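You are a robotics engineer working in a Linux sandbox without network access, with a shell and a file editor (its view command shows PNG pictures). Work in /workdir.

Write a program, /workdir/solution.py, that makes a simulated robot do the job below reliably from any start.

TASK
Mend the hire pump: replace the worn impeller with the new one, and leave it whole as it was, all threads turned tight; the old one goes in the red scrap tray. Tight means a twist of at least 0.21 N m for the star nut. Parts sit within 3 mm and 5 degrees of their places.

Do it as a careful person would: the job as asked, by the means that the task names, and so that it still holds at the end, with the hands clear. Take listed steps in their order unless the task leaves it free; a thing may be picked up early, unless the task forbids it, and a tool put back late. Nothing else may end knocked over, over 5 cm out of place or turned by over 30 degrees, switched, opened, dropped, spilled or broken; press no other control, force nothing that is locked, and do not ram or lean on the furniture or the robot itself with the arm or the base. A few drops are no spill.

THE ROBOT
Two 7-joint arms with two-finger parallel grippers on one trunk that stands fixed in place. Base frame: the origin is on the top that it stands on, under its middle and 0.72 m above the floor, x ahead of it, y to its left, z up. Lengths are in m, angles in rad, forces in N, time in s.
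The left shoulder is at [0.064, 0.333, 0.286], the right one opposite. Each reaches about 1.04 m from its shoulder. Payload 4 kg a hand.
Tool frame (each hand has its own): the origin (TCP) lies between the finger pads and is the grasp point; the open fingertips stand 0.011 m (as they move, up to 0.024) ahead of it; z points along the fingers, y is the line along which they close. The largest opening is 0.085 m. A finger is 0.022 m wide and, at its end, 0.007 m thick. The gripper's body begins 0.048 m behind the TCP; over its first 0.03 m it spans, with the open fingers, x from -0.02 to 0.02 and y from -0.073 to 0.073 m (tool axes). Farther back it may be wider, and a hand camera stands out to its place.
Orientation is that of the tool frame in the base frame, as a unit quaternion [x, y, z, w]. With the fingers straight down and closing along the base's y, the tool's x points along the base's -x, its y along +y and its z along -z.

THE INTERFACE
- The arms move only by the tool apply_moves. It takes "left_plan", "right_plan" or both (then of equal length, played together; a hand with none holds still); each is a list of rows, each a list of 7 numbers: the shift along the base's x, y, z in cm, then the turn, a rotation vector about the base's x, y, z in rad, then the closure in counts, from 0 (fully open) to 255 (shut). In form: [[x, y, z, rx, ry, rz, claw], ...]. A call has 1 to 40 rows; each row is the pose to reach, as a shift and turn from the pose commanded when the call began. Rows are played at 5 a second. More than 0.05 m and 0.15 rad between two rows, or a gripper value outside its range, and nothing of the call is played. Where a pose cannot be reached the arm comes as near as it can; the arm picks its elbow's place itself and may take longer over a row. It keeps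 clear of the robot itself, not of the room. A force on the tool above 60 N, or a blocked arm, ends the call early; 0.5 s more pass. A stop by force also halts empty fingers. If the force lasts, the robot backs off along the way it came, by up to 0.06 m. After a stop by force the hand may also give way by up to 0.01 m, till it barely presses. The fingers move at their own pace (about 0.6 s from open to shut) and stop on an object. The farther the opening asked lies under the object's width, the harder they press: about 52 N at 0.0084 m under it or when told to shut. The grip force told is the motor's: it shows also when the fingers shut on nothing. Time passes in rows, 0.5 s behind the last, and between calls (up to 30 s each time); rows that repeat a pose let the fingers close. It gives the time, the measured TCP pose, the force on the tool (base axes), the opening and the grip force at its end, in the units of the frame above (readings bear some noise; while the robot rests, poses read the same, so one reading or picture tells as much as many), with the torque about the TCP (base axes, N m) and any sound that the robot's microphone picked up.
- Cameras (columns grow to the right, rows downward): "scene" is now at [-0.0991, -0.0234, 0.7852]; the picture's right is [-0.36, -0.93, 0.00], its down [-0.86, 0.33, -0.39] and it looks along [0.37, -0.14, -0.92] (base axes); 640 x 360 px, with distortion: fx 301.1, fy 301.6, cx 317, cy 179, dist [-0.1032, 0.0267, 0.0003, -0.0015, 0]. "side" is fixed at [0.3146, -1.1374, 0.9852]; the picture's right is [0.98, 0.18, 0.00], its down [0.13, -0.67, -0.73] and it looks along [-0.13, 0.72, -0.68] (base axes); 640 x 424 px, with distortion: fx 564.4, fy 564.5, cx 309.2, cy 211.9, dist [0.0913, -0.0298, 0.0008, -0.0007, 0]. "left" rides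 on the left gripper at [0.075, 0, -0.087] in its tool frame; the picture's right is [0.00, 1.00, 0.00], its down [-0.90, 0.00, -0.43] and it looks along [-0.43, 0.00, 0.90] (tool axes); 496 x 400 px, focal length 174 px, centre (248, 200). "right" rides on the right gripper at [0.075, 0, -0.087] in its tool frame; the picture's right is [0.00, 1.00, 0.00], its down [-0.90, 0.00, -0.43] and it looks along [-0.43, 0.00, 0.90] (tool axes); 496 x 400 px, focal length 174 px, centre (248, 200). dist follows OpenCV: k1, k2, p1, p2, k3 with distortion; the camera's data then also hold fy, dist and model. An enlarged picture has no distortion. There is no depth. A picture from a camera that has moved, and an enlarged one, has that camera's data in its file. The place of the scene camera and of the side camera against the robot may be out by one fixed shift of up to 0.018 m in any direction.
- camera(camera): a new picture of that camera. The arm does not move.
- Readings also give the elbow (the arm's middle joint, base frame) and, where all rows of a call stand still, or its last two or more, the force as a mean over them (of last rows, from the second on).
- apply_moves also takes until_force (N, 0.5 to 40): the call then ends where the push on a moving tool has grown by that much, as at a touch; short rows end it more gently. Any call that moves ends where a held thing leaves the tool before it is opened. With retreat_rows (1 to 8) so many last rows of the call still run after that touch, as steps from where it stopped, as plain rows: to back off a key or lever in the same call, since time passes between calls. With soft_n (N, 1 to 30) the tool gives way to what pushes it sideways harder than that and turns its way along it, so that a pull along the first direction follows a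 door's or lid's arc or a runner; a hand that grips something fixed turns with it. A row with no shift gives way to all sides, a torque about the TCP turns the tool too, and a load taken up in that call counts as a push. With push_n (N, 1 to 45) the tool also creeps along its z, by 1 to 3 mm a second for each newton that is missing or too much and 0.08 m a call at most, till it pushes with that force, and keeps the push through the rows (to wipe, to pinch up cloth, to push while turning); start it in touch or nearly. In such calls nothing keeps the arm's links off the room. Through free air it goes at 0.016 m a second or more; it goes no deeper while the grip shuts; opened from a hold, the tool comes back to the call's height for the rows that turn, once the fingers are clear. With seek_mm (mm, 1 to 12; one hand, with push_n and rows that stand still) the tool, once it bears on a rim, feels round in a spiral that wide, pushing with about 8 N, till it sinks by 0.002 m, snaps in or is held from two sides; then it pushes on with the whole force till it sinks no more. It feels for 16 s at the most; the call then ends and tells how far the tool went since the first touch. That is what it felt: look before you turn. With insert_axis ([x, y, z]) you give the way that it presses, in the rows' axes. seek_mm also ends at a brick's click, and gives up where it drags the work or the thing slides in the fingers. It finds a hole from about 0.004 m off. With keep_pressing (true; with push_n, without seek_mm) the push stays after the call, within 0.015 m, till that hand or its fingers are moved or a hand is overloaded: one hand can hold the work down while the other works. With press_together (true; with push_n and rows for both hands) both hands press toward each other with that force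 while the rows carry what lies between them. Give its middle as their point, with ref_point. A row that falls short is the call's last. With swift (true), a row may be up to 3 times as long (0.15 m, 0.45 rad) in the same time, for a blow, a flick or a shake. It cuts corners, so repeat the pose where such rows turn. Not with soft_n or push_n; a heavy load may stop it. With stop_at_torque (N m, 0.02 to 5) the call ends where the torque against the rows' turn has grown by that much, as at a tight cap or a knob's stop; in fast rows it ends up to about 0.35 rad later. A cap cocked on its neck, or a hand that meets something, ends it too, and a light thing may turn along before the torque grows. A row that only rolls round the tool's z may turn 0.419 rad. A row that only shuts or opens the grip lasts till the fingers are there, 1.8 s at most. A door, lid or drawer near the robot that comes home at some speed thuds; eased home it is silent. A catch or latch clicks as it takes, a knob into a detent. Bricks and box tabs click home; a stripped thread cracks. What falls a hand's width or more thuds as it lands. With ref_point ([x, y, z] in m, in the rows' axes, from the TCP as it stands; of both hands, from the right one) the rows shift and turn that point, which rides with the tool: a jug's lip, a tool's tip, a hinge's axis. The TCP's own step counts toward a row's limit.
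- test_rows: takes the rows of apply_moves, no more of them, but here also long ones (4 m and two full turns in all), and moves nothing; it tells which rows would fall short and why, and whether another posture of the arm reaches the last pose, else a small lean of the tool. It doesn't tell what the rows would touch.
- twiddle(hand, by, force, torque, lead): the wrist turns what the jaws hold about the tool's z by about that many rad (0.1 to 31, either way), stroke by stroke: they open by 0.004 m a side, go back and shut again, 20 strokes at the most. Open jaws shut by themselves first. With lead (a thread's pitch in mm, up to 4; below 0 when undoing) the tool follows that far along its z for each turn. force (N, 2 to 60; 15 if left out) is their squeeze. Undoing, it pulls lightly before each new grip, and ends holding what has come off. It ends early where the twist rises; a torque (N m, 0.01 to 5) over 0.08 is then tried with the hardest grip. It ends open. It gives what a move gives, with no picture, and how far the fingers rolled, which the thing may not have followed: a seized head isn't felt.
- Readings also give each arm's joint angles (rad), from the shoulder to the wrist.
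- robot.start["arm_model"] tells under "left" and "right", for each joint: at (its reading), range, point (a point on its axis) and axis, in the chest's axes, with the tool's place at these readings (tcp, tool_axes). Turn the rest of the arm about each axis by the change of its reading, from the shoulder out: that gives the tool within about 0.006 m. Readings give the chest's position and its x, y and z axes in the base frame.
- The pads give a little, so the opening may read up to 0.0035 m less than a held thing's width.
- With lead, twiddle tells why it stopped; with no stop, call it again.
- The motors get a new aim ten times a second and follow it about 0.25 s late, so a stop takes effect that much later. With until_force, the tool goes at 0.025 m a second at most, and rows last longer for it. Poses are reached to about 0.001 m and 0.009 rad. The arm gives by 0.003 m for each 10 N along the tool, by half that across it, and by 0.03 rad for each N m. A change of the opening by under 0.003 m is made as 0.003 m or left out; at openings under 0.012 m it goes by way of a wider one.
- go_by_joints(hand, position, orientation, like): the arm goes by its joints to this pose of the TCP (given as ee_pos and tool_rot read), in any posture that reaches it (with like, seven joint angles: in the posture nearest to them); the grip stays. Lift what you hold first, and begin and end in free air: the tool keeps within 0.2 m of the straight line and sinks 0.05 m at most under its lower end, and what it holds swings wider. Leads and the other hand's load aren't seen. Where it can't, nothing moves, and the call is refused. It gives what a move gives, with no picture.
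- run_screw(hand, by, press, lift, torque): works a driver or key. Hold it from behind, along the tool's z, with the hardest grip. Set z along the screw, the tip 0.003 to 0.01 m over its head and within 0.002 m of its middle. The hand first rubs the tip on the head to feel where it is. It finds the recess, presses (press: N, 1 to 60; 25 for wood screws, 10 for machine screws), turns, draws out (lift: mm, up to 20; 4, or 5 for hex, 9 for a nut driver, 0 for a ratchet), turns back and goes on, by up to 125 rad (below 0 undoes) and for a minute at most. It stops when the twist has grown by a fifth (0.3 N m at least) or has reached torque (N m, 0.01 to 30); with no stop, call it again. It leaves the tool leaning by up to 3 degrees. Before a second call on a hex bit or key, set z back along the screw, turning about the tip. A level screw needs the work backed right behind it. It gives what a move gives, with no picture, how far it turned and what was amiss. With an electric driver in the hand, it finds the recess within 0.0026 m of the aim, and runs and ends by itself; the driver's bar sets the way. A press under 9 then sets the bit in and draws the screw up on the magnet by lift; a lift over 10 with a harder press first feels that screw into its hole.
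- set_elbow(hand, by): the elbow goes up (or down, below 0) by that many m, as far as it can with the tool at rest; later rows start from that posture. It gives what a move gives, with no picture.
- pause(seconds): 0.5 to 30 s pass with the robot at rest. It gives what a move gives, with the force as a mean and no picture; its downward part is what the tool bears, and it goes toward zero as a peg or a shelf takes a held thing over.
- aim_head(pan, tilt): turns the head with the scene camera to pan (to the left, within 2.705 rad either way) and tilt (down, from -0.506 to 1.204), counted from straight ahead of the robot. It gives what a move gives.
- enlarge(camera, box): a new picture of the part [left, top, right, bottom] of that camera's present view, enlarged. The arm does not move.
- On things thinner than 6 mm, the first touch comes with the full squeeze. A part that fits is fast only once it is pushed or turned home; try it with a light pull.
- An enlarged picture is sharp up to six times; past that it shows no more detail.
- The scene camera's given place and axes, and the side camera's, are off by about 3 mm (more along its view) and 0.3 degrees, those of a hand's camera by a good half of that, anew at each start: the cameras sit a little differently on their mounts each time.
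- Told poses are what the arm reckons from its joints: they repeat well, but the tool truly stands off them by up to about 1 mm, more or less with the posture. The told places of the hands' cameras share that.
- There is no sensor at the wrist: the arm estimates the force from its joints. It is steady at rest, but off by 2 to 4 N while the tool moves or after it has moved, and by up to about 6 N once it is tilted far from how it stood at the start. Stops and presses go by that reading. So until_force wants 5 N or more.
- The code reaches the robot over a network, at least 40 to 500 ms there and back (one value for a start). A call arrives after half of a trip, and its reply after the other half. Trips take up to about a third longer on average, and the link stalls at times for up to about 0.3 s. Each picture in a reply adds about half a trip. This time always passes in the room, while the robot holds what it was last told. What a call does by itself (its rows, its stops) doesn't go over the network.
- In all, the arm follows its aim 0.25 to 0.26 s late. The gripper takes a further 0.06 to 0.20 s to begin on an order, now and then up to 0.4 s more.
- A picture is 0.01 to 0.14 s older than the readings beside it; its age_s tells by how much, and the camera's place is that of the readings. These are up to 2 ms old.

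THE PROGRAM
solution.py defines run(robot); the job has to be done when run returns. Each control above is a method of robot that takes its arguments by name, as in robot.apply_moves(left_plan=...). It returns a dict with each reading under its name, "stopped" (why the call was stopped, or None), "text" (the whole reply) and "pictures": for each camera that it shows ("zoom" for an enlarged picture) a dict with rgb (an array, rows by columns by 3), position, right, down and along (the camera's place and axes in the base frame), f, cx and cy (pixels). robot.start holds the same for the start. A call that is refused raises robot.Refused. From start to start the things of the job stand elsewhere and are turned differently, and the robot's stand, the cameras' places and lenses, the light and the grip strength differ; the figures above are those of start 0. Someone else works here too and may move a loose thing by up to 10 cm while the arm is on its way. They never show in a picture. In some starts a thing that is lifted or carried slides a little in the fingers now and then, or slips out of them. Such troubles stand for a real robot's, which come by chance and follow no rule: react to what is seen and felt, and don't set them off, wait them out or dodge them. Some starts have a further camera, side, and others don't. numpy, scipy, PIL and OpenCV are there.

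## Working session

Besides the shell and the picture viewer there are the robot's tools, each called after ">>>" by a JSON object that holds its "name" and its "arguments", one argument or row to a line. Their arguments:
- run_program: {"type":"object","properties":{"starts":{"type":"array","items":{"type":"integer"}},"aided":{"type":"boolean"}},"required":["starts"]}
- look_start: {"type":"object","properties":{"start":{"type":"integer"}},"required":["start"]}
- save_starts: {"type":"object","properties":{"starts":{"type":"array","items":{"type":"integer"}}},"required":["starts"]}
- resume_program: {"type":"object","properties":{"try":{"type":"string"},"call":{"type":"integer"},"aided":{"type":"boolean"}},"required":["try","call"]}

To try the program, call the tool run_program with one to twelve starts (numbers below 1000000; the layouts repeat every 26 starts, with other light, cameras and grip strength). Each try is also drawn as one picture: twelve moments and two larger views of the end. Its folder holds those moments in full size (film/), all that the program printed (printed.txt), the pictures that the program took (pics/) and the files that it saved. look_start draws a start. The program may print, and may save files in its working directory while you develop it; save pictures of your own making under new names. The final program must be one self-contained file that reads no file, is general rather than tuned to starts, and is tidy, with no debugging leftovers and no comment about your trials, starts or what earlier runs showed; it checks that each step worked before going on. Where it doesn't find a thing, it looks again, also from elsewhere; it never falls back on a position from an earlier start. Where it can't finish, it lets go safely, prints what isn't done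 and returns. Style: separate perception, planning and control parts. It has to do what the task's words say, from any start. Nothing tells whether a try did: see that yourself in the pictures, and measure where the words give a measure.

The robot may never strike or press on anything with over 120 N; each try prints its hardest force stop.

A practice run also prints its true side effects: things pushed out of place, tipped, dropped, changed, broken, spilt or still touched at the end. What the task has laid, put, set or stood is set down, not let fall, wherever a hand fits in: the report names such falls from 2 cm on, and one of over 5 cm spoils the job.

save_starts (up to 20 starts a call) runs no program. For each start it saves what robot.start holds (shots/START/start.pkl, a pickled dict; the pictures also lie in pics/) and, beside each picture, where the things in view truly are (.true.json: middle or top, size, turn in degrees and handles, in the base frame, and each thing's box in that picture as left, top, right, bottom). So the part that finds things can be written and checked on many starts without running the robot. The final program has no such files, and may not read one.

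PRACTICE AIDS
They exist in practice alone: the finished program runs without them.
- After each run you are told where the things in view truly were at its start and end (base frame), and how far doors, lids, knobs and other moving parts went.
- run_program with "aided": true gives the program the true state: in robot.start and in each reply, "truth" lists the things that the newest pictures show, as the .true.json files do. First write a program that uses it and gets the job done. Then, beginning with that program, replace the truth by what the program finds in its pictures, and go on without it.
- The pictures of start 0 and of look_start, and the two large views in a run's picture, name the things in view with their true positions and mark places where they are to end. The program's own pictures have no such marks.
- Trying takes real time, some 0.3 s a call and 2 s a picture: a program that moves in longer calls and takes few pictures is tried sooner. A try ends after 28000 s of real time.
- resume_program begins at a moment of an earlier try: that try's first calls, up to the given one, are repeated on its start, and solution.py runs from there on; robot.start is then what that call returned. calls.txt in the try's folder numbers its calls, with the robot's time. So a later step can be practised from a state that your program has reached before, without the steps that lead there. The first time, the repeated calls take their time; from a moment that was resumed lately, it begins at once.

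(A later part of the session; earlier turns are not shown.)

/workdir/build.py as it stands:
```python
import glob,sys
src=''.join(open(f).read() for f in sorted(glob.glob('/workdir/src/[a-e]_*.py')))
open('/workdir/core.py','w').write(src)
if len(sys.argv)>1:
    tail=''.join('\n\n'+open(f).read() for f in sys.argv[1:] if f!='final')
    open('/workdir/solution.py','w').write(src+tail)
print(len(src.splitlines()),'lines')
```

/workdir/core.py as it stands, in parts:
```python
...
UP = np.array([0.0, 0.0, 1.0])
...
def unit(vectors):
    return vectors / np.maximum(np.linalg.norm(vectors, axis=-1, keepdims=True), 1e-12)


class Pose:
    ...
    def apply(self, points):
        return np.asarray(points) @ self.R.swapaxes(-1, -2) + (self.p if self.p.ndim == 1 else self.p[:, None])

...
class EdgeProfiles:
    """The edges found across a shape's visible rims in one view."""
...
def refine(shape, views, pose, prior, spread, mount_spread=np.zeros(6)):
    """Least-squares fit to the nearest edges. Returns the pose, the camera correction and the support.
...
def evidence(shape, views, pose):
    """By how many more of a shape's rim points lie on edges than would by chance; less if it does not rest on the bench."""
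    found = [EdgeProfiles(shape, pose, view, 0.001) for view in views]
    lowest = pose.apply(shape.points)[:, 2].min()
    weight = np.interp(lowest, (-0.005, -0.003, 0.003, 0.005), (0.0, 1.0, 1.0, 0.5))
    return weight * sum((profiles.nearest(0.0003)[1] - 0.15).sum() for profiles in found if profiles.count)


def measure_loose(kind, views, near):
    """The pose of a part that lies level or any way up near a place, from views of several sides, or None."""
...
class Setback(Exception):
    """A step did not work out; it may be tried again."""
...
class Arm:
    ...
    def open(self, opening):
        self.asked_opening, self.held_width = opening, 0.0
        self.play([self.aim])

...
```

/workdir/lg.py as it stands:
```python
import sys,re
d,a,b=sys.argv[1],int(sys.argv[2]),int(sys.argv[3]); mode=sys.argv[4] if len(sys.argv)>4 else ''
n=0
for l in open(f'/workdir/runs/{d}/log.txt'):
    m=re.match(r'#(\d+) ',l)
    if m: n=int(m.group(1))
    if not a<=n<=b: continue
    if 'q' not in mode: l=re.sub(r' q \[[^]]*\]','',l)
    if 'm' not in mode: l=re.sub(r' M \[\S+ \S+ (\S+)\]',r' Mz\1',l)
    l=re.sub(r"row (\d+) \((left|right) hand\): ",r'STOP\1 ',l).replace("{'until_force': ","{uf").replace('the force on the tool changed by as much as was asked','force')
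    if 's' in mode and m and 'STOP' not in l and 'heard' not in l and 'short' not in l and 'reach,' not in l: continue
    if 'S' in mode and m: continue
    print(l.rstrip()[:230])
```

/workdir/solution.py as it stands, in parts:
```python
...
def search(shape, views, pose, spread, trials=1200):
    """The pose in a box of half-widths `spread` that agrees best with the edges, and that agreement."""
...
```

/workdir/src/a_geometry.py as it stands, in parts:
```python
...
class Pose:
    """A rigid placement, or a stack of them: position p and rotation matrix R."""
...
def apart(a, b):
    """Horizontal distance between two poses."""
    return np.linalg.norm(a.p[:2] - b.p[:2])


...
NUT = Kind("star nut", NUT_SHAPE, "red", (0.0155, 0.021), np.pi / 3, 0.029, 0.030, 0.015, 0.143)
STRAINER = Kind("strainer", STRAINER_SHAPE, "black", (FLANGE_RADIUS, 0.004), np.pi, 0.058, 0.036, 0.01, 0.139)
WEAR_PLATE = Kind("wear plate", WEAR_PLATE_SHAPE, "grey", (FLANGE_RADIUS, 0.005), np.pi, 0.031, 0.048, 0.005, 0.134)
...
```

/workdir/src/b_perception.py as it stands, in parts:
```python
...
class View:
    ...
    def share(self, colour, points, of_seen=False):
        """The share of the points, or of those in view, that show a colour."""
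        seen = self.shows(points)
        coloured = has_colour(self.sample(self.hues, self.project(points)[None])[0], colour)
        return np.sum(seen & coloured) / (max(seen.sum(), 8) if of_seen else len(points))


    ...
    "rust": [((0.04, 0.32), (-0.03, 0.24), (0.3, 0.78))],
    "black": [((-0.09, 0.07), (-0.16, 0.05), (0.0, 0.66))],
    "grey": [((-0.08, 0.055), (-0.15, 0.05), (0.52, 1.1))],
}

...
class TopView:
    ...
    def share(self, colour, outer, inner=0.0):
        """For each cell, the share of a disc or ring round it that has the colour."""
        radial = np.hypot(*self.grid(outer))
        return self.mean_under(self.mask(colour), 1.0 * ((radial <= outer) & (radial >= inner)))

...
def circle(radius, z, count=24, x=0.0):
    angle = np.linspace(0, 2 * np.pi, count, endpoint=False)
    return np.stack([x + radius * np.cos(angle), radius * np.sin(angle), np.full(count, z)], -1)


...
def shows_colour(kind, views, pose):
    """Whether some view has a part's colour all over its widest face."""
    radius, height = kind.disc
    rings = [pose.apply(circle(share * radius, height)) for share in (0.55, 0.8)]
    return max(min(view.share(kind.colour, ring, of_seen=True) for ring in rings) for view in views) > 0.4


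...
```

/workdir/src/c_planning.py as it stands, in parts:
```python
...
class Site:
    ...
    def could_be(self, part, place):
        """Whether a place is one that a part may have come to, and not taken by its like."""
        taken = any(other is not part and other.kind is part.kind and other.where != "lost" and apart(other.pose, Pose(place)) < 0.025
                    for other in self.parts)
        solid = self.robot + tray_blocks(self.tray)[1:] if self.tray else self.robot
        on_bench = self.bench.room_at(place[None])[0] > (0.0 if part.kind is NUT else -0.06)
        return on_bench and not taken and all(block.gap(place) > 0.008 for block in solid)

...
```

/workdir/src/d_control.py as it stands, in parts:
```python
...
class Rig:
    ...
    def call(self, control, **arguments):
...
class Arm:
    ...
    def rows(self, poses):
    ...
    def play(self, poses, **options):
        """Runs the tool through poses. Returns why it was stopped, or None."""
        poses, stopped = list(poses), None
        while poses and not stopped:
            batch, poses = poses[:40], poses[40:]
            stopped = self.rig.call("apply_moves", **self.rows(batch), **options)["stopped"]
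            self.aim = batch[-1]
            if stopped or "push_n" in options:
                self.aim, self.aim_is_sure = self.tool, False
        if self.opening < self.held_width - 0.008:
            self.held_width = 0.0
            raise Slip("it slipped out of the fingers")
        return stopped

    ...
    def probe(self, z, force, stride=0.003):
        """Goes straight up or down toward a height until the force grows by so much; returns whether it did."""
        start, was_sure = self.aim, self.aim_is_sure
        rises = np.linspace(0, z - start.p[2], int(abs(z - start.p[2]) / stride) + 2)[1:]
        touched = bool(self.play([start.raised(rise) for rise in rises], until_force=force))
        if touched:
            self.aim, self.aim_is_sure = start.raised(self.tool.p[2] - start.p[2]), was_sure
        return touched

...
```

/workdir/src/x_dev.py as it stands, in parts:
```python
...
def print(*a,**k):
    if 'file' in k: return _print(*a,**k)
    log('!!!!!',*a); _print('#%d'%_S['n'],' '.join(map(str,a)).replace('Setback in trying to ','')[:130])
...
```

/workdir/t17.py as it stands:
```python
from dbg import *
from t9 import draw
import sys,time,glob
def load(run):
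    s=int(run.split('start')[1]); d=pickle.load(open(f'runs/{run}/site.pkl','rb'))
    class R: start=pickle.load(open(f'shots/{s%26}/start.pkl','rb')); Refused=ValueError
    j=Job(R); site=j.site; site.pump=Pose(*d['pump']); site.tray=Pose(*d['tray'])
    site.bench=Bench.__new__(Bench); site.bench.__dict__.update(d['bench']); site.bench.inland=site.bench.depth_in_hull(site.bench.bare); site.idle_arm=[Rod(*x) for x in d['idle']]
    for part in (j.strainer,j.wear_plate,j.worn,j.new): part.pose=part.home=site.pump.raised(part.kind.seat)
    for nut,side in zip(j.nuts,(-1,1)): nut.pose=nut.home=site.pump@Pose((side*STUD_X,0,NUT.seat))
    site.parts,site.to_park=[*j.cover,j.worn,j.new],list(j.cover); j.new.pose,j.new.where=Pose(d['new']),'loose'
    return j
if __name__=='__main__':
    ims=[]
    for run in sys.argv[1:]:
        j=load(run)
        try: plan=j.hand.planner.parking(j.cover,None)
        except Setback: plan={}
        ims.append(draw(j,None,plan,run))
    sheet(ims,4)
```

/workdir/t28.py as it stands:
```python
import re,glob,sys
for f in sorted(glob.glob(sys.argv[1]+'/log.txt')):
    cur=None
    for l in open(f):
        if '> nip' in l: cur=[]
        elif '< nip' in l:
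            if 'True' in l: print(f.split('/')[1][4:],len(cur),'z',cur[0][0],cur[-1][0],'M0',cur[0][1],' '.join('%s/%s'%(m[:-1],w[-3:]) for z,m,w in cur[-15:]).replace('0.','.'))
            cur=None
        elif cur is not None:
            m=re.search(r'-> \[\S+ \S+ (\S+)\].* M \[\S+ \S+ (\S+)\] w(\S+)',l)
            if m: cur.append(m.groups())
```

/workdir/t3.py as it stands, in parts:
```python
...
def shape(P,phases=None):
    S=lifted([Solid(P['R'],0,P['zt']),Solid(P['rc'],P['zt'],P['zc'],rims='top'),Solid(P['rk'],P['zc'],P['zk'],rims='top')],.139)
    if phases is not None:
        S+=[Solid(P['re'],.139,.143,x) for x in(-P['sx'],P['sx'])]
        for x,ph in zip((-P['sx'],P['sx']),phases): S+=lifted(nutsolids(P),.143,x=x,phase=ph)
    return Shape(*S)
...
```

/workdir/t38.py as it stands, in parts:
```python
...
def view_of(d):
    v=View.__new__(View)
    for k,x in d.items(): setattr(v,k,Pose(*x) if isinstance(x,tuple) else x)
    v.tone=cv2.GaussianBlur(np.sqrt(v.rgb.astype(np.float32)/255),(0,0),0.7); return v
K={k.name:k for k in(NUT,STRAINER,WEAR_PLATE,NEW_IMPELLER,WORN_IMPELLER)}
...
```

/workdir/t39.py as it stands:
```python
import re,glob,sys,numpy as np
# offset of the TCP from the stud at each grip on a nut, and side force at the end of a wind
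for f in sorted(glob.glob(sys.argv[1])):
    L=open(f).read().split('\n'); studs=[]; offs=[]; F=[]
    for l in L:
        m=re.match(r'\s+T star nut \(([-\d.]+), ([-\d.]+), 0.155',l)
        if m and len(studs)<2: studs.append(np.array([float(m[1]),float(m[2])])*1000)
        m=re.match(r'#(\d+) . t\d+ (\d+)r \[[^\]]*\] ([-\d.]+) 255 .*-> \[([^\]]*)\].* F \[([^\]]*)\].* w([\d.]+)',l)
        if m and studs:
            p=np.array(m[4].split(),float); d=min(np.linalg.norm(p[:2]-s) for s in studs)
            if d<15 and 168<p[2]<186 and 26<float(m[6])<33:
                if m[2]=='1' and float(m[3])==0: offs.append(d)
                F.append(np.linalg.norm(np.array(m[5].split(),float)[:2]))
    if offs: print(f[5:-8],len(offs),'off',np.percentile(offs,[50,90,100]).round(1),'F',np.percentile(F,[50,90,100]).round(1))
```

View /workdir/pics/m.png

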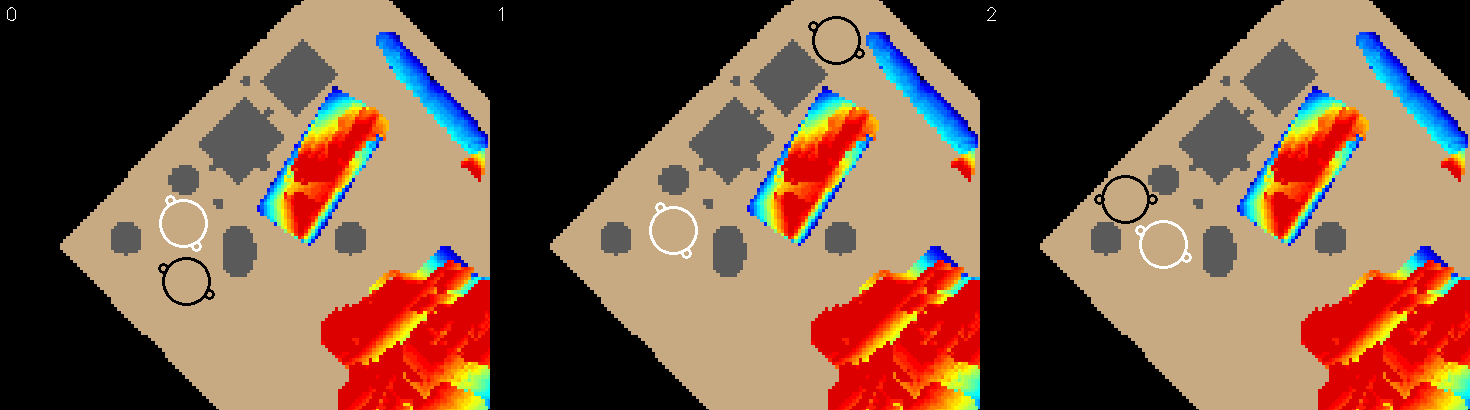

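```bash
cd /workdir && ls runs/0*/l_*.pkl | wc -l; cat > t41.py <<'EOF'
import sys,glob,pickle,os
os.environ['OMP_NUM_THREADS']=os.environ['OPENBLAS_NUM_THREADS']='1'
from t38 import *
def one(f):
    name,ds,near,tr=pickle.load(open(f,'rb')); kind=K[name]; V=[view_of(d) for d in ds]
    pose=measure_loose(kind,V,near)
    T=[t for t in tr or [] if t['name']==name]
    if pose is None: return f,name,None,min([np.linalg.norm((np.array(t['centre'])-near)[:2]) for t in T]+[9])
    mid=pose.apply(kind.shape.height/2*UP); err=min([np.linalg.norm(np.array(t['centre'])-mid) for t in T]+[9])
    sup=refine(kind.shape,V,pose,pose,np.full(6,1e-4))[2]
    P=[EdgeProfiles(kind.shape,pose,v,0.001) for v in V]
    face=[abs(unit(v.camera.p-pose.p)@pose.R[:,2]) for v in V]
    return f,name,dict(tilt=round(np.degrees(pose.tilt)),sup=round(sup,2),ev=round(evidence(kind.shape,V,pose)),n=[p.count for p in P],face=np.round(face,1).tolist(),low=round(1000*pose.apply(kind.shape.points)[:,2].min())),err
if __name__=='__main__':
    from multiprocessing import Pool
    fs=[f for f in sorted(glob.glob('runs/0*/l_*.pkl')) if pickle.load(open(f,'rb'))[0]!='star nut' or len(sys.argv)>1]; print(len(fs))
    for f,n,d,e in Pool(2).imap(one,fs): print(f[5:-4],n,'err %.0f'%(e*1000),*(d or {}).values(),flush=True)
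EOF
timeout 570 python3 t41.py
```

```text
320
172
022_start0/l_400 new impeller err 2 1 0.58 199 [150, 159, 152] [0.8, 0.8, 0.7] -1
022_start1/l_688 new impeller err 1 0 0.42 87 [159, 159] [0.8, 0.8] 0
022_start1/l_706 new impeller err 661
022_start1/l_730 new impeller err 9
022_start1/l_748 new impeller err 661
022_start1/l_768 new impeller err 351
022_start1/l_780 new impeller err 561
022_start1/l_795 new impeller err 1 0 0.42 84 [159, 159] [0.8, 0.8] 0
022_start1/l_813 new impeller err 660
022_start1/l_837 new impeller err 1 0 0.4 80 [159, 160] [0.8, 0.8] 0
022_start1/l_855 new impeller err 658
022_start1/l_879 new impeller err 1 0 0.41 81 [159, 160] [0.8, 0.8] 0
022_start1/l_897 new impeller err 660
022_start15/l_359 new impeller err 1 2 0.6 195 [148, 136, 158] [0.7, 1.0, 0.8] -1
022_start18/l_318 worn impeller err 1 0 0.48 65 [150, 116, 154] [0.8, 1.0, 0.8] 116
022_start18/l_650 new impeller err 2 2 0.55 122 [156, 151] [0.8, 0.8] -3
022_start2/l_522 new impeller err 1 0 0.64 201 [149, 116, 156] [0.8, 1.0, 0.7] -1
022_start7/l_392 new impeller err 1 0 0.64 200 [116, 152, 150] [1.0, 0.8, 0.8] 0
022_start8/l_235 strainer err 1 1 0.6 228 [323, 342, 354] [1.0, 0.7, 0.8] 138
024_start15/l_278 strainer err 1 1 0.68 268 [323, 348, 349] [1.0, 0.8, 0.8] 139
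024_start18/l_388 wear plate err 1 0 0.61 492 [366, 336, 359] [1.0, 0.7, 0.8] 0
024_start7/l_313 new impeller err 1 1 0.58 191 [148, 152, 149] [0.7, 0.8, 0.7] -1
024_start8/l_263 wear plate err 1 171 0.54 354 [300, 290, 323] [0.6, 0.8, 0.8] 1
024_start8/l_318 new impeller err 2 2 0.53 163 [155, 148, 131] [0.8, 0.7, 1.0] -1
029_start11/l_284 worn impeller err 1 1 0.66 205 [116, 153, 152] [1.0, 0.7, 0.7] -1
029_start11/l_374 new impeller err 1 175 0.55 67 [90, 119, 113] [1.0, 0.6, 0.7] 117
029_start13/l_285 worn impeller err 1 3 0.4 116 [150, 154, 153] [0.7, 0.8, 0.7] 0
029_start13/l_331 worn impeller err 1 1 0.52 138 [150, 152, 159] [0.8, 0.8, 0.8] 4
029_start13/l_431 wear plate err 278
029_start13/l_443 wear plate err 1 175 0.61 438 [308, 317, 325] [0.9, 0.7, 0.8] 0
029_start14/l_288 worn impeller err 2 0 0.64 221 [148, 150, 156] [0.9, 0.8, 0.9] 0
029_start14/l_343 new impeller err 34 36 0.53 59 [143, 83, 105] [0.8, 0.9, 0.5] 140
029_start14/l_369 new impeller err 17
029_start14/l_380 new impeller err 1 146 0.51 59 [129, 90, 95] [0.6, 1.0, 0.3] 131
029_start16/l_316 worn impeller err 1 35 0.6 167 [123, 121, 124] [0.9, 1.0, 0.7] -1
029_start16/l_351 worn impeller err 2 136 0.61 94 [139, 147, 125] [0.6, 0.3, 0.9] 7
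029_start19/l_285 worn impeller err 1 147 0.57 140 [112, 149, 96] [1.0, 0.3, 0.4] 0
029_start20/l_283 worn impeller err 2 174 0.55 156 [126, 119, 140] [1.0, 0.8, 0.6] 1
029_start21/l_294 worn impeller err 153
029_start21/l_314 worn impeller err 16
029_start21/l_335 worn impeller err 119
029_start21/l_356 worn impeller err 164
029_start21/l_385 worn impeller err 10
029_start21/l_400 worn impeller err 119
029_start21/l_412 worn impeller err 144
029_start21/l_435 worn impeller err 147
029_start21/l_462 worn impeller err 12
029_start21/l_485 worn impeller err 120
029_start21/l_506 worn impeller err 165
029_start21/l_532 worn impeller err 13
029_start21/l_547 worn impeller err 120
029_start21/l_559 worn impeller err 143
029_start21/l_580 worn impeller err 165
029_start21/l_593 worn impeller err 155
029_start21/l_616 worn impeller err 1 148 0.46 114 [114, 148, 118] [0.6, 0.3, 0.7] 0
029_start22/l_288 worn impeller err 1165
029_start22/l_300 worn impeller err 9000
029_start22/l_331 worn impeller err 9000
029_start22/l_341 worn impeller err 9000
029_start22/l_361 worn impeller err 9000
029_start22/l_389 worn impeller err 9000
029_start22/l_400 worn impeller err 9000
029_start22/l_413 worn impeller err 9000
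029_start22/l_440 worn impeller err 9000
029_start22/l_459 worn impeller err 9000
029_start22/l_476 worn impeller err 9000
029_start22/l_488 worn impeller err 9000
029_start22/l_498 worn impeller err 9000
029_start22/l_507 worn impeller err 9000
029_start22/l_521 worn impeller err 9000
029_start22/l_540 worn impeller err 9000
029_start22/l_560 worn impeller err 9000
029_start22/l_573 worn impeller err 9000
029_start22/l_591 worn impeller err 9000
029_start22/l_602 worn impeller err 9000
029_start22/l_616 worn impeller err 9000
029_start22/l_652 worn impeller err 9000
029_start22/l_663 worn impeller err 9000
029_start22/l_678 worn impeller err 9000
029_start22/l_702 worn impeller err 9000
029_start22/l_712 worn impeller err 9000
029_start22/l_732 worn impeller err 9000
029_start22/l_753 worn impeller err 9000
029_start22/l_764 worn impeller err 9000
029_start22/l_778 worn impeller err 9000
029_start22/l_793 worn impeller err 9000
029_start22/l_820 worn impeller err 9000
029_start22/l_833 worn impeller err 9000
029_start22/l_851 worn impeller err 9000
029_start22/l_867 worn impeller err 9000
029_start22/l_879 worn impeller err 9000
029_start22/l_909 worn impeller err 9000
029_start22/l_928 worn impeller err 9000
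029_start23/l_296 wear plate err 1 0 0.57 205 [356, 277, 328] [1.0, 0.8, 0.8] 134
029_start23/l_373 new impeller err 320
029_start23/l_391 new impeller err 608
029_start23/l_404 new impeller err 651
029_start23/l_418 new impeller err 2 2 0.51 162 [151, 153, 148] [0.9, 0.7, 0.9] -1
029_start24/l_283 worn impeller err 183
029_start24/l_293 worn impeller err 270
029_start24/l_304 worn impeller err 302
029_start24/l_322 worn impeller err 364
029_start24/l_331 worn impeller err 370
029_start24/l_343 worn impeller err 199
029_start24/l_352 worn impeller err 309
029_start24/l_361 worn impeller err 314
029_start24/l_376 worn impeller err 271
029_start24/l_390 worn impeller err 383
029_start24/l_406 worn impeller err 199
029_start24/l_419 worn impeller err 305
029_start24/l_428 worn impeller err 315
029_start24/l_440 worn impeller err 304
029_start24/l_455 worn impeller err 305
029_start24/l_469 worn impeller err 422
029_start24/l_485 worn impeller err 305
029_start24/l_498 worn impeller err 190
029_start24/l_509 worn impeller err 316
029_start24/l_523 worn impeller err 190
029_start24/l_538 worn impeller err 307
029_start24/l_547 worn impeller err 594
029_start24/l_559 worn impeller err 251
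029_start24/l_574 worn impeller err 271
029_start24/l_585 worn impeller err 300
029_start24/l_594 worn impeller err 331
029_start24/l_609 worn impeller err 293
029_start24/l_618 worn impeller err 315
029_start24/l_631 worn impeller err 199
029_start24/l_640 worn impeller err 316
029_start24/l_654 worn impeller err 190
029_start24/l_669 worn impeller err 270
029_start24/l_680 worn impeller err 303
029_start24/l_691 worn impeller err 386
029_start24/l_708 worn impeller err 197
029_start24/l_719 worn impeller err 313
029_start24/l_728 worn impeller err 314
029_start24/l_746 worn impeller err 302
029_start24/l_755 worn impeller err 465
029_start24/l_770 worn impeller err 180
029_start24/l_780 worn impeller err 267
029_start24/l_789 worn impeller err 221
029_start24/l_803 worn impeller err 293
029_start24/l_816 worn impeller err 197
029_start24/l_865 worn impeller err 316
029_start24/l_883 worn impeller err 598
029_start24/l_898 worn impeller err 268
029_start24/l_909 worn impeller err 302
029_start24/l_920 worn impeller err 384
029_start24/l_937 worn impeller err 199
029_start24/l_948 worn impeller err 313
029_start24/l_957 worn impeller err 316
029_start24/l_972 worn impeller err 188
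029_start24/l_983 worn impeller err 470
029_start4/l_301 worn impeller err 1 127 0.51 69 [102, 140, 147] [0.8, 0.5, 0.3] 11
029_start5/l_297 worn impeller err 1 2 0.59 134 [150, 154] [0.7, 0.7] -1
029_start5/l_375 new impeller err 1 110 0.52 56 [144, 74, 84] [0.1, 0.7, 0.2] 115
030_start13/l_378 strainer err 1 1 0.56 441 [356, 353, 358] [0.9, 0.8, 0.8] -1
030_start16/l_375 strainer err 1 0 0.72 603 [354, 353, 360] [0.9, 0.8, 0.7] 0
030_start17/l_386 strainer err 1 1 0.54 367 [228, 360, 360] [0.7, 0.7, 0.7] -1
030_start19/l_236 strainer err 1 1 0.68 230 [322, 273, 264] [1.0, 0.8, 0.8] 138
030_start20/l_259 wear plate err 2 0 0.58 192 [360, 276, 271] [1.0, 0.7, 0.7] 134
030_start20/l_375 wear plate err 2 0 0.59 440 [347, 361, 264] [1.0, 0.8, 0.7] -1
036_start1025/l_370 strainer err 1 1 0.58 455 [346, 363, 357] [0.8, 0.8, 0.8] -1
036_start1031/l_323 new impeller err 1 1 0.46 145 [151, 158, 154] [0.9, 0.8, 0.9] -1
036_start500/l_289 worn impeller err 2 5 0.63 105 [144, 148, 154] [1.0, 0.7, 0.7] 133
036_start521/l_342 new impeller err 1 0 0.55 177 [150, 152, 147] [0.9, 0.7, 0.9] 0
039_start1031/l_319 worn impeller err 1 1 0.39 52 [134, 154, 156] [1.0, 0.8, 0.8] 115
039_start1031/l_342 worn impeller err 1 1 0.41 54 [135, 154, 155] [1.0, 0.8, 0.8] 115
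039_start2019/l_302 strainer err 18
039_start2019/l_314 strainer err 534
039_start2019/l_342 strainer err 498
039_start2019/l_357 strainer err 735 120 0.46 157 [237, 297] [0.0, 0.2] -2
039_start2021/l_421 wear plate err 1 0 0.61 491 [342, 357, 369] [1.0, 0.8, 0.7] 1
```

```bash
cd /workdir && python3 lg.py 039_start1031 298 360 q | grep '^#\|!!!' | grep -v 'test_rows\|enlarge\|camera' | cut -c1-165 | awk '/255|!!!/'; sed -n 1,60p slips.py
```

```text
#304 l t492 1r [0.0 0.0 0.0] 0.00 255  -> [347.2 -7.2 160.5] h-44.5 l0.1 F [1.0 1.0 -1.6] Mz-0.10 w26.0 q [1.4 0.6 0.8 1.8 -0.5 1.0 0.3]
#305 l t495 19r [0.0 0.0 55.5] 0.00 255  -> [347.4 -7.6 194.9] h-44.4 l0.2 F [-0.7 0.1 -1.6] Mz-0.14 w0.0 q [1.4 0.5 0.8 1.7 -0.4 1.1 0.3] STOP12 the held thing left
!!!!! Setback in trying to put the worn impeller in the scrap tray: it slipped out of the fingers
#327 l t517 1r [0.0 0.0 0.0] 0.00 255  -> [346.8 -7.7 160.1] h-44.6 l0.3 F [0.0 0.7 0.2] Mz-0.12 w26.0 q [1.3 0.5 0.7 1.8 -0.4 1.0 0.3]
#328 l t521 19r [0.0 0.0 55.9] 0.00 255  -> [346.5 -8.6 211.2] h-44.6 l0.1 F [-0.6 -0.8 0.0] Mz-0.01 w0.0 q [1.3 0.5 0.7 1.7 -0.3 1.1 0.2] STOP18 the held thing left
!!!!! Setback in trying to put the worn impeller in the scrap tray: it slipped out of the fingers
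#350 l t544 1r [0.0 0.0 0.0] 0.00 255  -> [346.8 -7.5 160.0] h-44.8 l0.3 F [1.2 0.8 -0.1] Mz-0.08 w26.0 q [1.3 0.5 0.6 1.8 -0.3 1.0 0.2]
#351 l t548 19r [0.0 0.0 56.0] 0.00 255  -> [346.3 -7.7 216.0] h-44.8 l0.3 F [0.5 -0.9 -2.8] Mz-0.11 w26.0 q [1.3 0.4 0.6 1.7 -0.3 1.1 0.2]
#353 l t551 8r [171.4 -157.6 0.0] 0.04 255  -> [517.8 -165.0 216.1] h-42.3 l0.2 F [-1.4 0.6 -3.1] Mz-0.07 w26.0 q [0.9 1.0 0.5 0.5 -0.5 1.7 0.0]
#354 l t552 1r [0.1 -0.1 -0.0] -0.04 255  -> [517.7 -165.3 216.4] h-44.8 l0.1 F [-0.3 -0.4 -1.8] Mz-0.13 w26.0 q [0.9 1.0 0.5 0.5 -0.4 1.7 0.1]
#355 l t553 3r [0.1 0.0 -66.1] -0.00 255  -> [518.0 -165.7 149.8] h-44.8 l0.1 F [-0.2 0.4 -1.1] Mz0.00 w26.0 q [1.0 1.1 0.5 0.7 -0.4 1.5 0.1]
#358 l t555 3r [0.0 0.2 -64.9] -0.00 255  -> [518.9 -165.4 85.2] h-44.8 l0.1 F [0.1 -1.0 -3.6] Mz-0.14 w26.0 q [1.0 1.1 0.5 0.8 -0.5 1.3 0.2]
#360 l t556 1r [-0.8 0.0 -1.3] -0.00 255  -> [517.7 -165.1 84.4] h-44.8 l0.5 F [0.7 -0.1 -2.6] Mz0.04 w26.0 q [1.0 1.1 0.5 0.8 -0.5 1.3 0.2]
import glob,re,sys
for f in sorted(glob.glob('runs/*/log.txt')):
    L=open(f).read().split('\n'); step=''
    for i,l in enumerate(L):
        if l.startswith('====='): step=l[6:].split(' real')[0]
        if 'held thing left' in l:
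            m=re.search(r'#(\d+) \w t(\d+) (\d+)r (\[.*?\]) (\S+) .*-> (\[.*?\]) h\S+ (l\S+).* (w\S+).*row (\d+)',l)
            key=[k for k in('nut','strainer','wear plate','new impeller','worn') if k in step]
            aft=next((x.strip() for x in L[i:i+60] if x.startswith('      T') and key and key[0] in x and '0.155)' not in x),'')
            print(f.split('/')[1],step[:22],*(m.groups() if m else [l[:150]]),'|',aft[2:75])
```

```bash
cd /workdir && python3 - <<'EOF'
def sub(f,a,b):
    s=open(f).read(); assert s.count(a)==1,(f,a,s.count(a)); open(f,'w').write(s.replace(a,b))
sub('src/b_perception.py','''    "black": [((-0.09, 0.07), (-0.16, 0.05), (0.0, 0.66))],
''','''    "black": [((-0.09, 0.07), (-0.16, 0.05), (0.0, 0.66))],
    "slate": [((-0.09, 0.07), (-0.16, 0.05), (0.0, 0.66)), ((-0.04, 0.04), (-0.1, 0.01), (0.0, 0.82))],
''')
sub('src/a_geometry.py','STRAINER_SHAPE, "black"','STRAINER_SHAPE, "slate"')
sub('src/b_perception.py','''    """Whether some view has a part's colour all over its widest face."""
    radius, height = kind.disc
    rings = [pose.apply(circle(share * radius, height)) for share in (0.55, 0.8)]
    return max(min(view.share(kind.colour, ring, of_seen=True) for ring in rings) for view in views) > 0.4
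''','''    """Whether some view has a part's colour all over its widest face. A flat part is not judged edge-on."""
    radius, height = kind.disc
    rings = [pose.apply(circle(share * radius, height)) for share in (0.55, 0.8)]
    facing = [view for view in views if kind is NUT or abs(unit(view.camera.p - pose.p) @ pose.R[:, 2]) > 0.3]
    return any(all(view.share(kind.colour, ring, of_seen=True) > 0.4 for ring in rings) for view in facing)
''')
sub('src/c_planning.py','''        """Whether a place is one that a part may have come to, and not taken by its like."""
        taken = any(other is not part and other.kind is part.kind and other.where != "lost" and apart(other.pose, Pose(place)) < 0.025
                    for other in self.parts)
''','''        """Whether a place is one that a part may have come to, and not taken by a part of its size."""
        rivals = [other for other in self.parts if other is not part and other.kind.disc[0] == part.kind.disc[0]
                  and (other.where == "loose" or other.where == "pump" and other.kind is part.kind)]
        taken = any(apart(other.pose, Pose(place)) < 0.025 for other in rivals)
''')
sub('src/d_control.py','''        if touched:
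            self.aim, self.aim_is_sure = start.raised''','''        if touched and apart(start, self.tool) < 0.0015:
            self.aim, self.aim_is_sure = start.raised''')
EOF
python3 build.py; cat > t42.py <<'EOF'
import re,glob,sys,numpy as np
# sideways distance between the pose before a force-stopped probe and after it
D={}
for f in sorted(glob.glob(sys.argv[1])):
    last=None
    for l in open(f):
        m=re.match(r'#(\d+) . t\d+ (\d+)r \[([^\]]*)\] ([-\d.]+) (\d+) (.*)-> \[([^\]]*)\]',l)
        if not m: continue
        p=np.array(m[7].split(),float)
        if 'until_force' in m[6] and 'force on the tool' in l and last is not None:
            D.setdefault('up' if float(m[3].split()[2])>0 else 'down',[]).append(np.linalg.norm((p-last)[:2]))
        last=p
for k,v in D.items(): print(k,len(v),np.percentile(v,[50,75,90,97,100]).round(1))
EOF
python3 t42.py 'runs/03[69]*/log.txt'; grep -n "def apart" -A4 src/a_geometry.py
```

```text
1991 lines
up 196 [0.  0.1 0.1 0.1 0.4]
down 214 [0.5 0.8 1.  1.3 1.7]
100:def apart(a, b):
101-    """Horizontal distance between two poses."""
102-    return np.linalg.norm(a.p[:2] - b.p[:2])
103-
104-
```

```bash
cd /workdir && grep -h 'out of reach' runs/03[0-9]*/log.txt | grep -v test_rows | wc -l; grep 'out of reach' runs/03[0-9]*/log.txt | grep -v test_rows | sed 's/runs\///; s/\/log.txt//; s/F \[.*w/ w/; s/left hand out of reach, approached as far as the arm can//' | cut -c1-230 | head -20; echo; for f in runs/036*/log.txt runs/039*/log.txt; do echo -n "$(grep -c '> turn_back' $f) "; done
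```

```text
3
039_start2019:#152 l t269 5r [0.0 0.0 -24.9] 0.00 123 {'until_force': 10} -> [293.3 46.5 182.8] h-153.3 l0.3  w 4: joint 1 at its end (1 is at the shoulder); short by 0.006 m and 0.017 rad)']
039_start2019:#154 l t272 9r [0.0 0.0 0.6] 3.60 255  -> [291.4 49.5 183.4] h-103.9 l0.3  w 3: joint 1 at its end (1 is at the shoulder); short by 0.001 m and 0.332 rad)']
039_start2019:#156 l t278 10r [0.0 0.0 0.0] -3.60 123  -> [294.0 48.2 183.8] h81.0 l0.7  w 9: joint 1, 7 at its end (1 is at the shoulder); short by 0.001 m and 0.175 rad)']

0 0 0 0 1 1 0 0 2 0 1 2 0 1 1 2 
```

```bash
cd /workdir && python3 - <<'EOF'
def sub(f,a,b):
    s=open(f).read(); assert s.count(a)==1,(f,a,s.count(a)); open(f,'w').write(s.replace(a,b))
sub('src/d_control.py','''            stopped = self.rig.call("apply_moves", **self.rows(batch), **options)["stopped"]
            self.aim = batch[-1]
            if stopped or "push_n" in options:
                self.aim, self.aim_is_sure = self.tool, False
''','''            reply = self.rig.call("apply_moves", **self.rows(batch), **options)
            self.aim, stopped, short = batch[-1], reply["stopped"], "out of reach" in reply["text"]
            if stopped or short or "push_n" in options:
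                self.aim, self.aim_is_sure = self.tool, False
            if short:
                raise Setback("the arm fell short")
''')
EOF
python3 build.py; timeout 500 python3 dry.py | cut -c1-200; python3 - <<'EOF'
import sys; sys.argv=['x']
from t41 import *
for f in ['runs/039_start2019/l_302.pkl','runs/039_start2019/l_314.pkl','runs/039_start2019/l_342.pkl','runs/039_start2019/l_357.pkl','runs/029_start5/l_375.pkl','runs/029_start16/l_351.pkl','runs/030_start19/l_236.pkl']: print(one(f))
EOF
```

```text
1993 lines
036_start104 35 1403 0 []
036_start521 33 1429 0 []
024_start2 26 1380 0 []
025_start3 39 1265 0 []
030_start4 41 1407 0 []
036_start1019 36 1360 0 []
036_start500 33 1335 0 []
036_start397 30 1300 0 []
036_start1022 37 1324 0 []
025_start9 27 1417 0 []
026_start10 30 1521 0 []
036_start1025 40 1292 0 []
024_start12 31 1294 0 []
039_start2015 28 1267 0 []
036_start1028 25 1283 0 []
024_start15 22 1408 0 []
036_start1030 16 1310 0 []
039_start2019 31 1445 0 []
024_start18 18 1518 0 []
039_start2021 14 1281 0 []
030_start20 13 1369 0 []
030_start21 14 1276 0 []
030_start22 14 1277 0 []
029_start23 20 1402 0 []
036_start1012 15 1289 0 []
024_start25 16 1372 0 []
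('runs/039_start2019/l_302.pkl', 'strainer', {'tilt': 0, 'sup': np.float64(0.7), 'ev': 311, 'n': [250, 347], 'face': [0.7, 0.7], 'low': 0}, np.float64(0.0024108025273129625))
('runs/039_start2019/l_314.pkl', 'strainer', None, np.float64(0.5336923990693583))
('runs/039_start2019/l_342.pkl', 'strainer', None, np.float64(0.49812153873767373))
('runs/039_start2019/l_357.pkl', 'strainer', None, np.float64(0.8011725813618089))
('runs/029_start5/l_375.pkl', 'new impeller', {'tilt': 110, 'sup': np.float64(0.52), 'ev': 56, 'n': [144, 74, 84], 'face': [0.1, 0.7, 0.2], 'low': 115}, np.float64(0.0009240340203611205))
('runs/029_start16/l_351.pkl', 'worn impeller', {'tilt': 136, 'sup': np.float64(0.61), 'ev': 94, 'n': [139, 147, 125], 'face': [0.6, 0.3, 0.9], 'low': 7}, np.float64(0.001752291578534536))
('runs/030_start19/l_236.pkl', 'strainer', {'tilt': 1, 'sup': np.float64(0.68), 'ev': 230, 'n': [322, 273, 264], 'face': [1.0, 0.8, 0.8], 'low': 138}, np.float64(0.0006900902013543111))
```

```bash
cd /workdir && python3 build.py src/x_dev.py
```

```text
1993 lines
```

>>> {"name": "run_program", "arguments": {
  "starts": [2019,2021,2008,2800,2803,2809,2817,2823],
  "aided": true
}}

```text
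start 2019: the program ran to its end; ended at 1095 s after 660 calls; force stops 0; side effects: none; picture: runs/040_start2019/film.png
truly, at the start (base frame, m): wear plate middle [0.346, -0.007, 0.146], turned 135.0 degrees; strainer middle [0.346, -0.007, 0.163], turned 135.0 degrees; new impeller middle [0.233, 0.158, 0.018], turned 93.0 degrees; star nut middle [0.402, -0.062, 0.155], turned 135.0 degrees; star nut middle [0.291, 0.048, 0.155], turned 135.0 degrees; scrap top [0.53, -0.177, 0.004], turned 135.0 degrees; leaflet middle [0.27, -0.247, 0.133], turned 147.0 degrees
truly, at the end (base frame, m): wear plate middle [0.346, -0.008, 0.146], turned 135.0 degrees; strainer middle [0.346, -0.008, 0.163], turned 135.0 degrees; new impeller middle [0.346, -0.007, 0.132], turned 63.0 degrees; star nut middle [0.402, -0.062, 0.155], turned -126.0 degrees; star nut middle [0.291, 0.048, 0.155], turned 114.0 degrees; worn impeller middle [0.517, -0.164, 0.022], turned 135.0 degrees; scrap top [0.531, -0.177, 0.004], turned 135.0 degrees; electric cross screwdriver middle [-0.046, -0.909, 0.159], turned -45.0 degrees
#397 refit the strainer: the fingers did not close on it
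#660 The pump has its new impeller and is whole and tight; the worn one lies in the scrap tray.
clock 1095 real 1229

start 2021: the program ran to its end; ended at 976 s after 636 calls; force stops 0; side effects: none; picture: runs/040_start2021/film.png
truly, at the start (base frame, m): wear plate middle [0.417, -0.007, 0.146], turned 135.0 degrees; strainer middle [0.417, -0.007, 0.163], turned 135.0 degrees; new impeller middle [0.294, 0.196, 0.018], turned -132.0 degrees; star nut middle [0.472, -0.062, 0.155], turned 135.0 degrees; star nut middle [0.362, 0.048, 0.155], turned 135.0 degrees; scrap top [0.601, -0.177, 0.004], turned 135.0 degrees; leaflet middle [0.309, -0.304, 0.133], turned 131.0 degrees
truly, at the end (base frame, m): wear plate middle [0.417, -0.007, 0.146], turned 134.0 degrees; strainer middle [0.417, -0.008, 0.163], turned 135.0 degrees; new impeller middle [0.417, -0.007, 0.132], turned -147.0 degrees; star nut middle [0.472, -0.062, 0.155], turned -135.0 degrees; star nut middle [0.362, 0.048, 0.155], turned -149.0 degrees; worn impeller middle [0.587, -0.162, 0.022], turned 135.0 degrees; scrap top [0.601, -0.177, 0.004], turned 135.0 degrees; electric cross screwdriver middle [0.024, -0.909, 0.159], turned -45.0 degrees; leaflet middle [-0.107, -0.531, 0.133], turned -45.0 degrees; way bar (green end pushed in: it drives in; red: o middle [0.021, -0.913, 0.108], slid to 0.005 (shut -0.005, open 0.005)
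truly, parts that move: way bar (green end pushed in: it drives in; red: o slides from -5 (shut) to 5 (open) mm: 5 at the start, 5 to 5 on the way, 5 at the end
#636 The pump has its new impeller and is whole and tight; the worn one lies in the scrap tray.
clock 976 real 1156

start 2008: the program ran to its end; ended at 907 s after 621 calls; force stops 0; side effects: none; picture: runs/040_start2008/film.png
truly, at the start (base frame, m): wear plate middle [0.19, -0.1, 0.146], turned 90.0 degrees; strainer middle [0.19, -0.1, 0.163], turned 90.0 degrees; new impeller middle [0.105, 0.181, 0.018], turned 21.0 degrees; star nut middle [0.19, -0.178, 0.155], turned 90.0 degrees; star nut middle [0.19, -0.022, 0.155], turned 90.0 degrees; scrap top [0.2, -0.35, 0.004], turned 90.0 degrees
truly, at the end (base frame, m): wear plate middle [0.19, -0.101, 0.146], turned 90.0 degrees; strainer middle [0.19, -0.101, 0.163], turned 90.0 degrees; new impeller middle [0.19, -0.1, 0.132], turned -9.0 degrees; star nut middle [0.19, -0.178, 0.155], turned 162.0 degrees; star nut middle [0.19, -0.022, 0.155], turned 173.0 degrees; worn impeller middle [0.201, -0.334, 0.022], turned 105.0 degrees; scrap top [0.2, -0.35, 0.004], turned 90.0 degrees
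#621 The pump has its new impeller and is whole and tight; the worn one lies in the scrap tray.
clock 907 real 1070

start 2800: the program ran to its end; ended at 1083 s after 709 calls; force stops 0; side effects: none; picture: runs/040_start2800/film.png
truly, at the start (base frame, m): wear plate middle [0.11, -0.1, 0.146], turned -90.0 degrees; strainer middle [0.11, -0.1, 0.163], turned -90.0 degrees; new impeller middle [0.191, -0.266, 0.018], turned -62.0 degrees; star nut middle [0.11, -0.022, 0.155], turned -90.0 degrees; star nut middle [0.11, -0.178, 0.155], turned -90.0 degrees; scrap top [0.1, 0.15, 0.004], turned -90.0 degrees; leaflet middle [0.483, -0.066, 0.133], turned -96.0 degrees
truly, at the end (base frame, m): wear plate middle [0.111, -0.1, 0.146], turned -90.0 degrees; strainer middle [0.111, -0.1, 0.163], turned -90.0 degrees; new impeller middle [0.11, -0.1, 0.132], turned -62.0 degrees; star nut middle [0.11, -0.022, 0.155], turned 60.0 degrees; star nut middle [0.11, -0.178, 0.155], turned -82.0 degrees; worn impeller middle [0.101, 0.13, 0.022], turned -60.0 degrees; scrap top [0.1, 0.15, 0.004], turned -90.0 degrees
#709 The pump has its new impeller and is whole and tight; the worn one lies in the scrap tray.
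clock 1083 real 1187

start 2803: the program ran to its end; ended at 1166 s after 717 calls; force stops 0; side effects: none; picture: runs/040_start2803/film.png
truly, at the start (base frame, m): wear plate middle [0.417, -0.007, 0.146], turned 135.0 degrees; strainer middle [0.417, -0.007, 0.163], turned 135.0 degrees; new impeller middle [0.22, 0.143, 0.018], turned 107.0 degrees; star nut middle [0.472, -0.062, 0.155], turned 135.0 degrees; star nut middle [0.362, 0.048, 0.155], turned 135.0 degrees; scrap top [0.601, -0.177, 0.004], turned 135.0 degrees; leaflet middle [0.291, -0.236, 0.133], turned 147.0 degrees
truly, at the end (base frame, m): wear plate middle [0.416, -0.008, 0.146], turned 135.0 degrees; strainer middle [0.418, -0.007, 0.163], turned 135.0 degrees; new impeller middle [0.417, -0.007, 0.132], turned 143.0 degrees; star nut middle [0.472, -0.062, 0.155], turned -141.0 degrees; star nut middle [0.362, 0.048, 0.155], turned -136.0 degrees; worn impeller middle [0.591, -0.166, 0.022], turned 135.0 degrees; scrap top [0.601, -0.177, 0.004], turned 135.0 degrees; electric cross screwdriver middle [0.024, -0.909, 0.159], turned -45.0 degrees; leaflet middle [-0.107, -0.531, 0.133], turned -45.0 degrees; way bar (green end pushed in: it drives in; red: o middle [0.021, -0.913, 0.108], slid to 0.005 (shut -0.005, open 0.005)
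truly, parts that move: way bar (green end pushed in: it drives in; red: o slides from -5 (shut) to 5 (open) mm: 5 at the start, 5 to 5 on the way, 5 at the end
#391 refit the wear plate: the fingers did not close on it
#443 refit the strainer: it slipped out of the fingers
#717 The pump has its new impeller and is whole and tight; the worn one lies in the scrap tray.
clock 1166 real 1352

start 2809: the program ran to its end; ended at 970 s after 671 calls; force stops 0; side effects: none; picture: runs/040_start2809/film.png
truly, at the start (base frame, m): wear plate middle [0.19, -0.2, 0.146], turned 90.0 degrees; strainer middle [0.19, -0.2, 0.163], turned 90.0 degrees; new impeller middle [0.155, 0.025, 0.018], turned -147.0 degrees; star nut middle [0.19, -0.278, 0.155], turned 90.0 degrees; star nut middle [0.19, -0.122, 0.155], turned 90.0 degrees; scrap top [0.2, -0.45, 0.004], turned 90.0 degrees; red scrap tray middle [0.2, -0.45, 0.015], turned 90.0 degrees
truly, at the end (base frame, m): wear plate middle [0.19, -0.199, 0.146], turned 90.0 degrees; strainer middle [0.19, -0.199, 0.163], turned 90.0 degrees; new impeller middle [0.19, -0.2, 0.132], turned 138.0 degrees; star nut middle [0.19, -0.278, 0.155], turned 140.0 degrees; star nut middle [0.19, -0.122, 0.155], turned 165.0 degrees; worn impeller middle [0.202, -0.432, 0.022], turned 90.0 degrees; scrap top [0.2, -0.45, 0.004], turned 90.0 degrees
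#671 The pump has its new impeller and is whole and tight; the worn one lies in the scrap tray.
clock 970 real 1127

start 2817: the program ran to its end; ended at 1213 s after 754 calls; force stops 0; side effects: none; picture: runs/040_start2817/film.png
truly, at the start (base frame, m): wear plate middle [0.11, -0.1, 0.146], turned -90.0 degrees; strainer middle [0.11, -0.1, 0.163], turned -90.0 degrees; new impeller middle [0.257, -0.352, 0.018], turned -111.0 degrees; star nut middle [0.11, -0.022, 0.155], turned -90.0 degrees; star nut middle [0.11, -0.178, 0.155], turned -90.0 degrees; scrap top [0.1, 0.15, 0.004], turned -90.0 degrees; leaflet middle [0.462, -0.217, 0.133], turned -85.0 degrees
truly, at the end (base frame, m): wear plate middle [0.11, -0.099, 0.146], turned -90.0 degrees; strainer middle [0.11, -0.099, 0.163], turned -90.0 degrees; new impeller middle [0.11, -0.1, 0.132], turned -123.0 degrees; star nut middle [0.11, -0.022, 0.155], turned -75.0 degrees; star nut middle [0.11, -0.178, 0.155], turned -112.0 degrees; worn impeller middle [0.102, 0.13, 0.022], turned -45.0 degrees; scrap top [0.1, 0.15, 0.004], turned -90.0 degrees
#293 take off the strainer: it slipped out of the fingers
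#754 The pump has its new impeller and is whole and tight; the worn one lies in the scrap tray.
clock 1212 real 1332

start 2823: the program ran to its end; ended at 1249 s after 742 calls; force stops 0; side effects: none; picture: runs/040_start2823/film.png
truly, at the start (base frame, m): wear plate middle [0.11, -0.1, 0.146], turned -90.0 degrees; strainer middle [0.11, -0.1, 0.163], turned -90.0 degrees; new impeller middle [0.213, -0.282, 0.018], turned 57.0 degrees; star nut middle [0.11, -0.022, 0.155], turned -90.0 degrees; star nut middle [0.11, -0.178, 0.155], turned -90.0 degrees; scrap top [0.1, 0.15, 0.004], turned -90.0 degrees; leaflet middle [0.457, -0.2, 0.133], turned -102.0 degrees
truly, at the end (base frame, m): wear plate middle [0.11, -0.1, 0.146], turned -90.0 degrees; strainer middle [0.109, -0.1, 0.163], turned -90.0 degrees; new impeller middle [0.11, -0.1, 0.132], turned 57.0 degrees; star nut middle [0.11, -0.022, 0.155], turned -67.0 degrees; star nut middle [0.11, -0.178, 0.155], turned -99.0 degrees; worn impeller middle [0.101, 0.13, 0.022], turned -60.0 degrees; scrap top [0.1, 0.15, 0.004], turned -90.0 degrees
#742 The pump has its new impeller and is whole and tight; the worn one lies in the scrap tray.
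clock 1249 real 1397
```

```bash
cd /workdir && python3 t39.py 'runs/040*/log.txt'; python3 t28.py 'runs/040*/log.txt' 2>&1 | cut -c1-200 | head -20; for x in "040_start2019 392 404" "040_start2803 386 398"; do set -- $x; python3 lg.py $1 $2 $3 q | grep ' T \|< sight\|255  ->\|!!!' | cut -c1-150; echo; done
```

```text
040_start2008 50 off [0.4 1.  2.3] F [ 2.6  5.4 10.7]
040_start2019 51 off [0.6 1.5 2.4] F [2.5 5.9 9.7]
040_start2021 48 off [1.1 2.2 4.6] F [ 3.5  5.9 11.9]
040_start2800 75 off [0.5 1.5 2.7] F [ 4.1  6.2 11.5]
040_start2803 54 off [0.9 1.3 1.5] F [2.5 4.1 8.2]
040_start2809 59 off [0.6 1.4 2.6] F [ 2.5  4.7 10.4]
040_start2817 74 off [0.5 0.9 1.9] F [ 2.7  4.3 10.1]
040_start2823 76 off [0.4 0.6 1.1] F [2.8 5.1 8.1]
  < sight ('(-0.5 158.3 0.0 y-149.7 t0.0)', 'loose')
#397 l t666 1r [0.0 0.0 0.0] 0.00 255  -> [1.8 153.7 60.7] h120.5 l17.3 F [0.9 -0.4 1.4] Mz0.17 w0.0 q [1.5 0.5 -0.2 2.5 -0.2 0.5 2.7]
!!!!! Setback in trying to refit the strainer: the fingers did not close on it
      T strainer (0.086, 0.164, 0.024) -149.0 0 [0.0, 0.048]

      T new impeller (0.417, -0.007, 0.132) 143.0 0 [0.114, 0.15]
  < sight ('(81.1 178.9 0.0 y30.0 t0.0)', 'loose')
#391 l t625 1r [0.0 0.0 0.0] 0.00 255  -> [85.2 172.5 33.8] h-59.9 l25.8 F [1.9 -1.9 1.5] Mz0.13 w0.0 q [0.9 0.7 -0.5 2.4 0.3 0.6 -0.6]
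!!!!! Setback in trying to refit the wear plate: the fingers did not close on it
      T wear plate (-0.004, 0.185, 0.012) 29.0 0 [0.0, 0.023]
```

```bash
cd /workdir && python3 build.py final && python3 -m pyflakes solution.py 2>&1 | head; python3 - <<'EOF'
import ast,re
s=open('solution.py').read(); ast.parse(s)
print(max(map(len,s.splitlines())), len(s.splitlines()))
print([l for l in s.splitlines() if re.search(r'truth|pickle|open\(.*["\']w|start \d|trial|debug|TODO',l)])
names=[n.name for n in ast.walk(ast.parse(s)) if isinstance(n,(ast.FunctionDef,ast.ClassDef))]
print([n for n in names if len(re.findall(r'\b'+n+r'\b',s))<2 and not n.startswith('__')])
EOF
sed -n 1,30p solution.py
```

```text
1993 lines
python3.13: No module named pyflakes
136 1993
['def search(shape, views, pose, spread, trials=1200):', '        changes = np.vstack([best, best + size * spread * SEARCH_CLOUD[:trials]])']
[]
"""Replace the worn impeller of the hire pump and put the pump together again.

Parts: geometry, perception, planning, control, and the job itself.
Lengths are in m, angles in rad, forces in N; poses are in the robot's base frame.
"""
from contextlib import suppress
from copy import copy
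from dataclasses import dataclass, field, replace
from functools import cached_property, partial
from heapq import heappop, heappush
from itertools import chain, islice, product

import cv2
import numpy as np
from scipy import ndimage
from scipy.spatial.transform import Rotation

# ================================================================== geometry

UP = np.array([0.0, 0.0, 1.0])
FINGERS_DOWN = np.diag([-1.0, 1.0, -1.0])


def wrap(angle, period=2 * np.pi):
    return (angle + period / 2) % period - period / 2


def turn(vector):
    return Rotation.from_rotvec(vector).as_matrix()
```

```bash
cd /workdir && sed -i 's/spread, trials=1200/spread, samples=1200/; s/SEARCH_CLOUD\[:trials\]/SEARCH_CLOUD[:samples]/' src/b_perception.py && grep -n 'trials' src/*.py; python3 build.py final; cat t28.py | head -20; python3 t28.py '040*' 2>&1 | cut -c1-200 | head -20
```

```text
1993 lines
import re,glob,sys
for f in sorted(glob.glob(sys.argv[1]+'/log.txt')):
    cur=None
    for l in open(f):
        if '> nip' in l: cur=[]
        elif '< nip' in l:
            if 'True' in l: print(f.split('/')[1][4:],len(cur),'z',cur[0][0],cur[-1][0],'M0',cur[0][1],' '.join('%s/%s'%(m[:-1],w[-3:]) for z,m,w in cur[-15:]).replace('0.','.'))
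            cur=None
        elif cur is not None:
            m=re.search(r'-> \[\S+ \S+ (\S+)\].* M \[\S+ \S+ (\S+)\] w(\S+)',l)
            if m: cur.append(m.groups())
```

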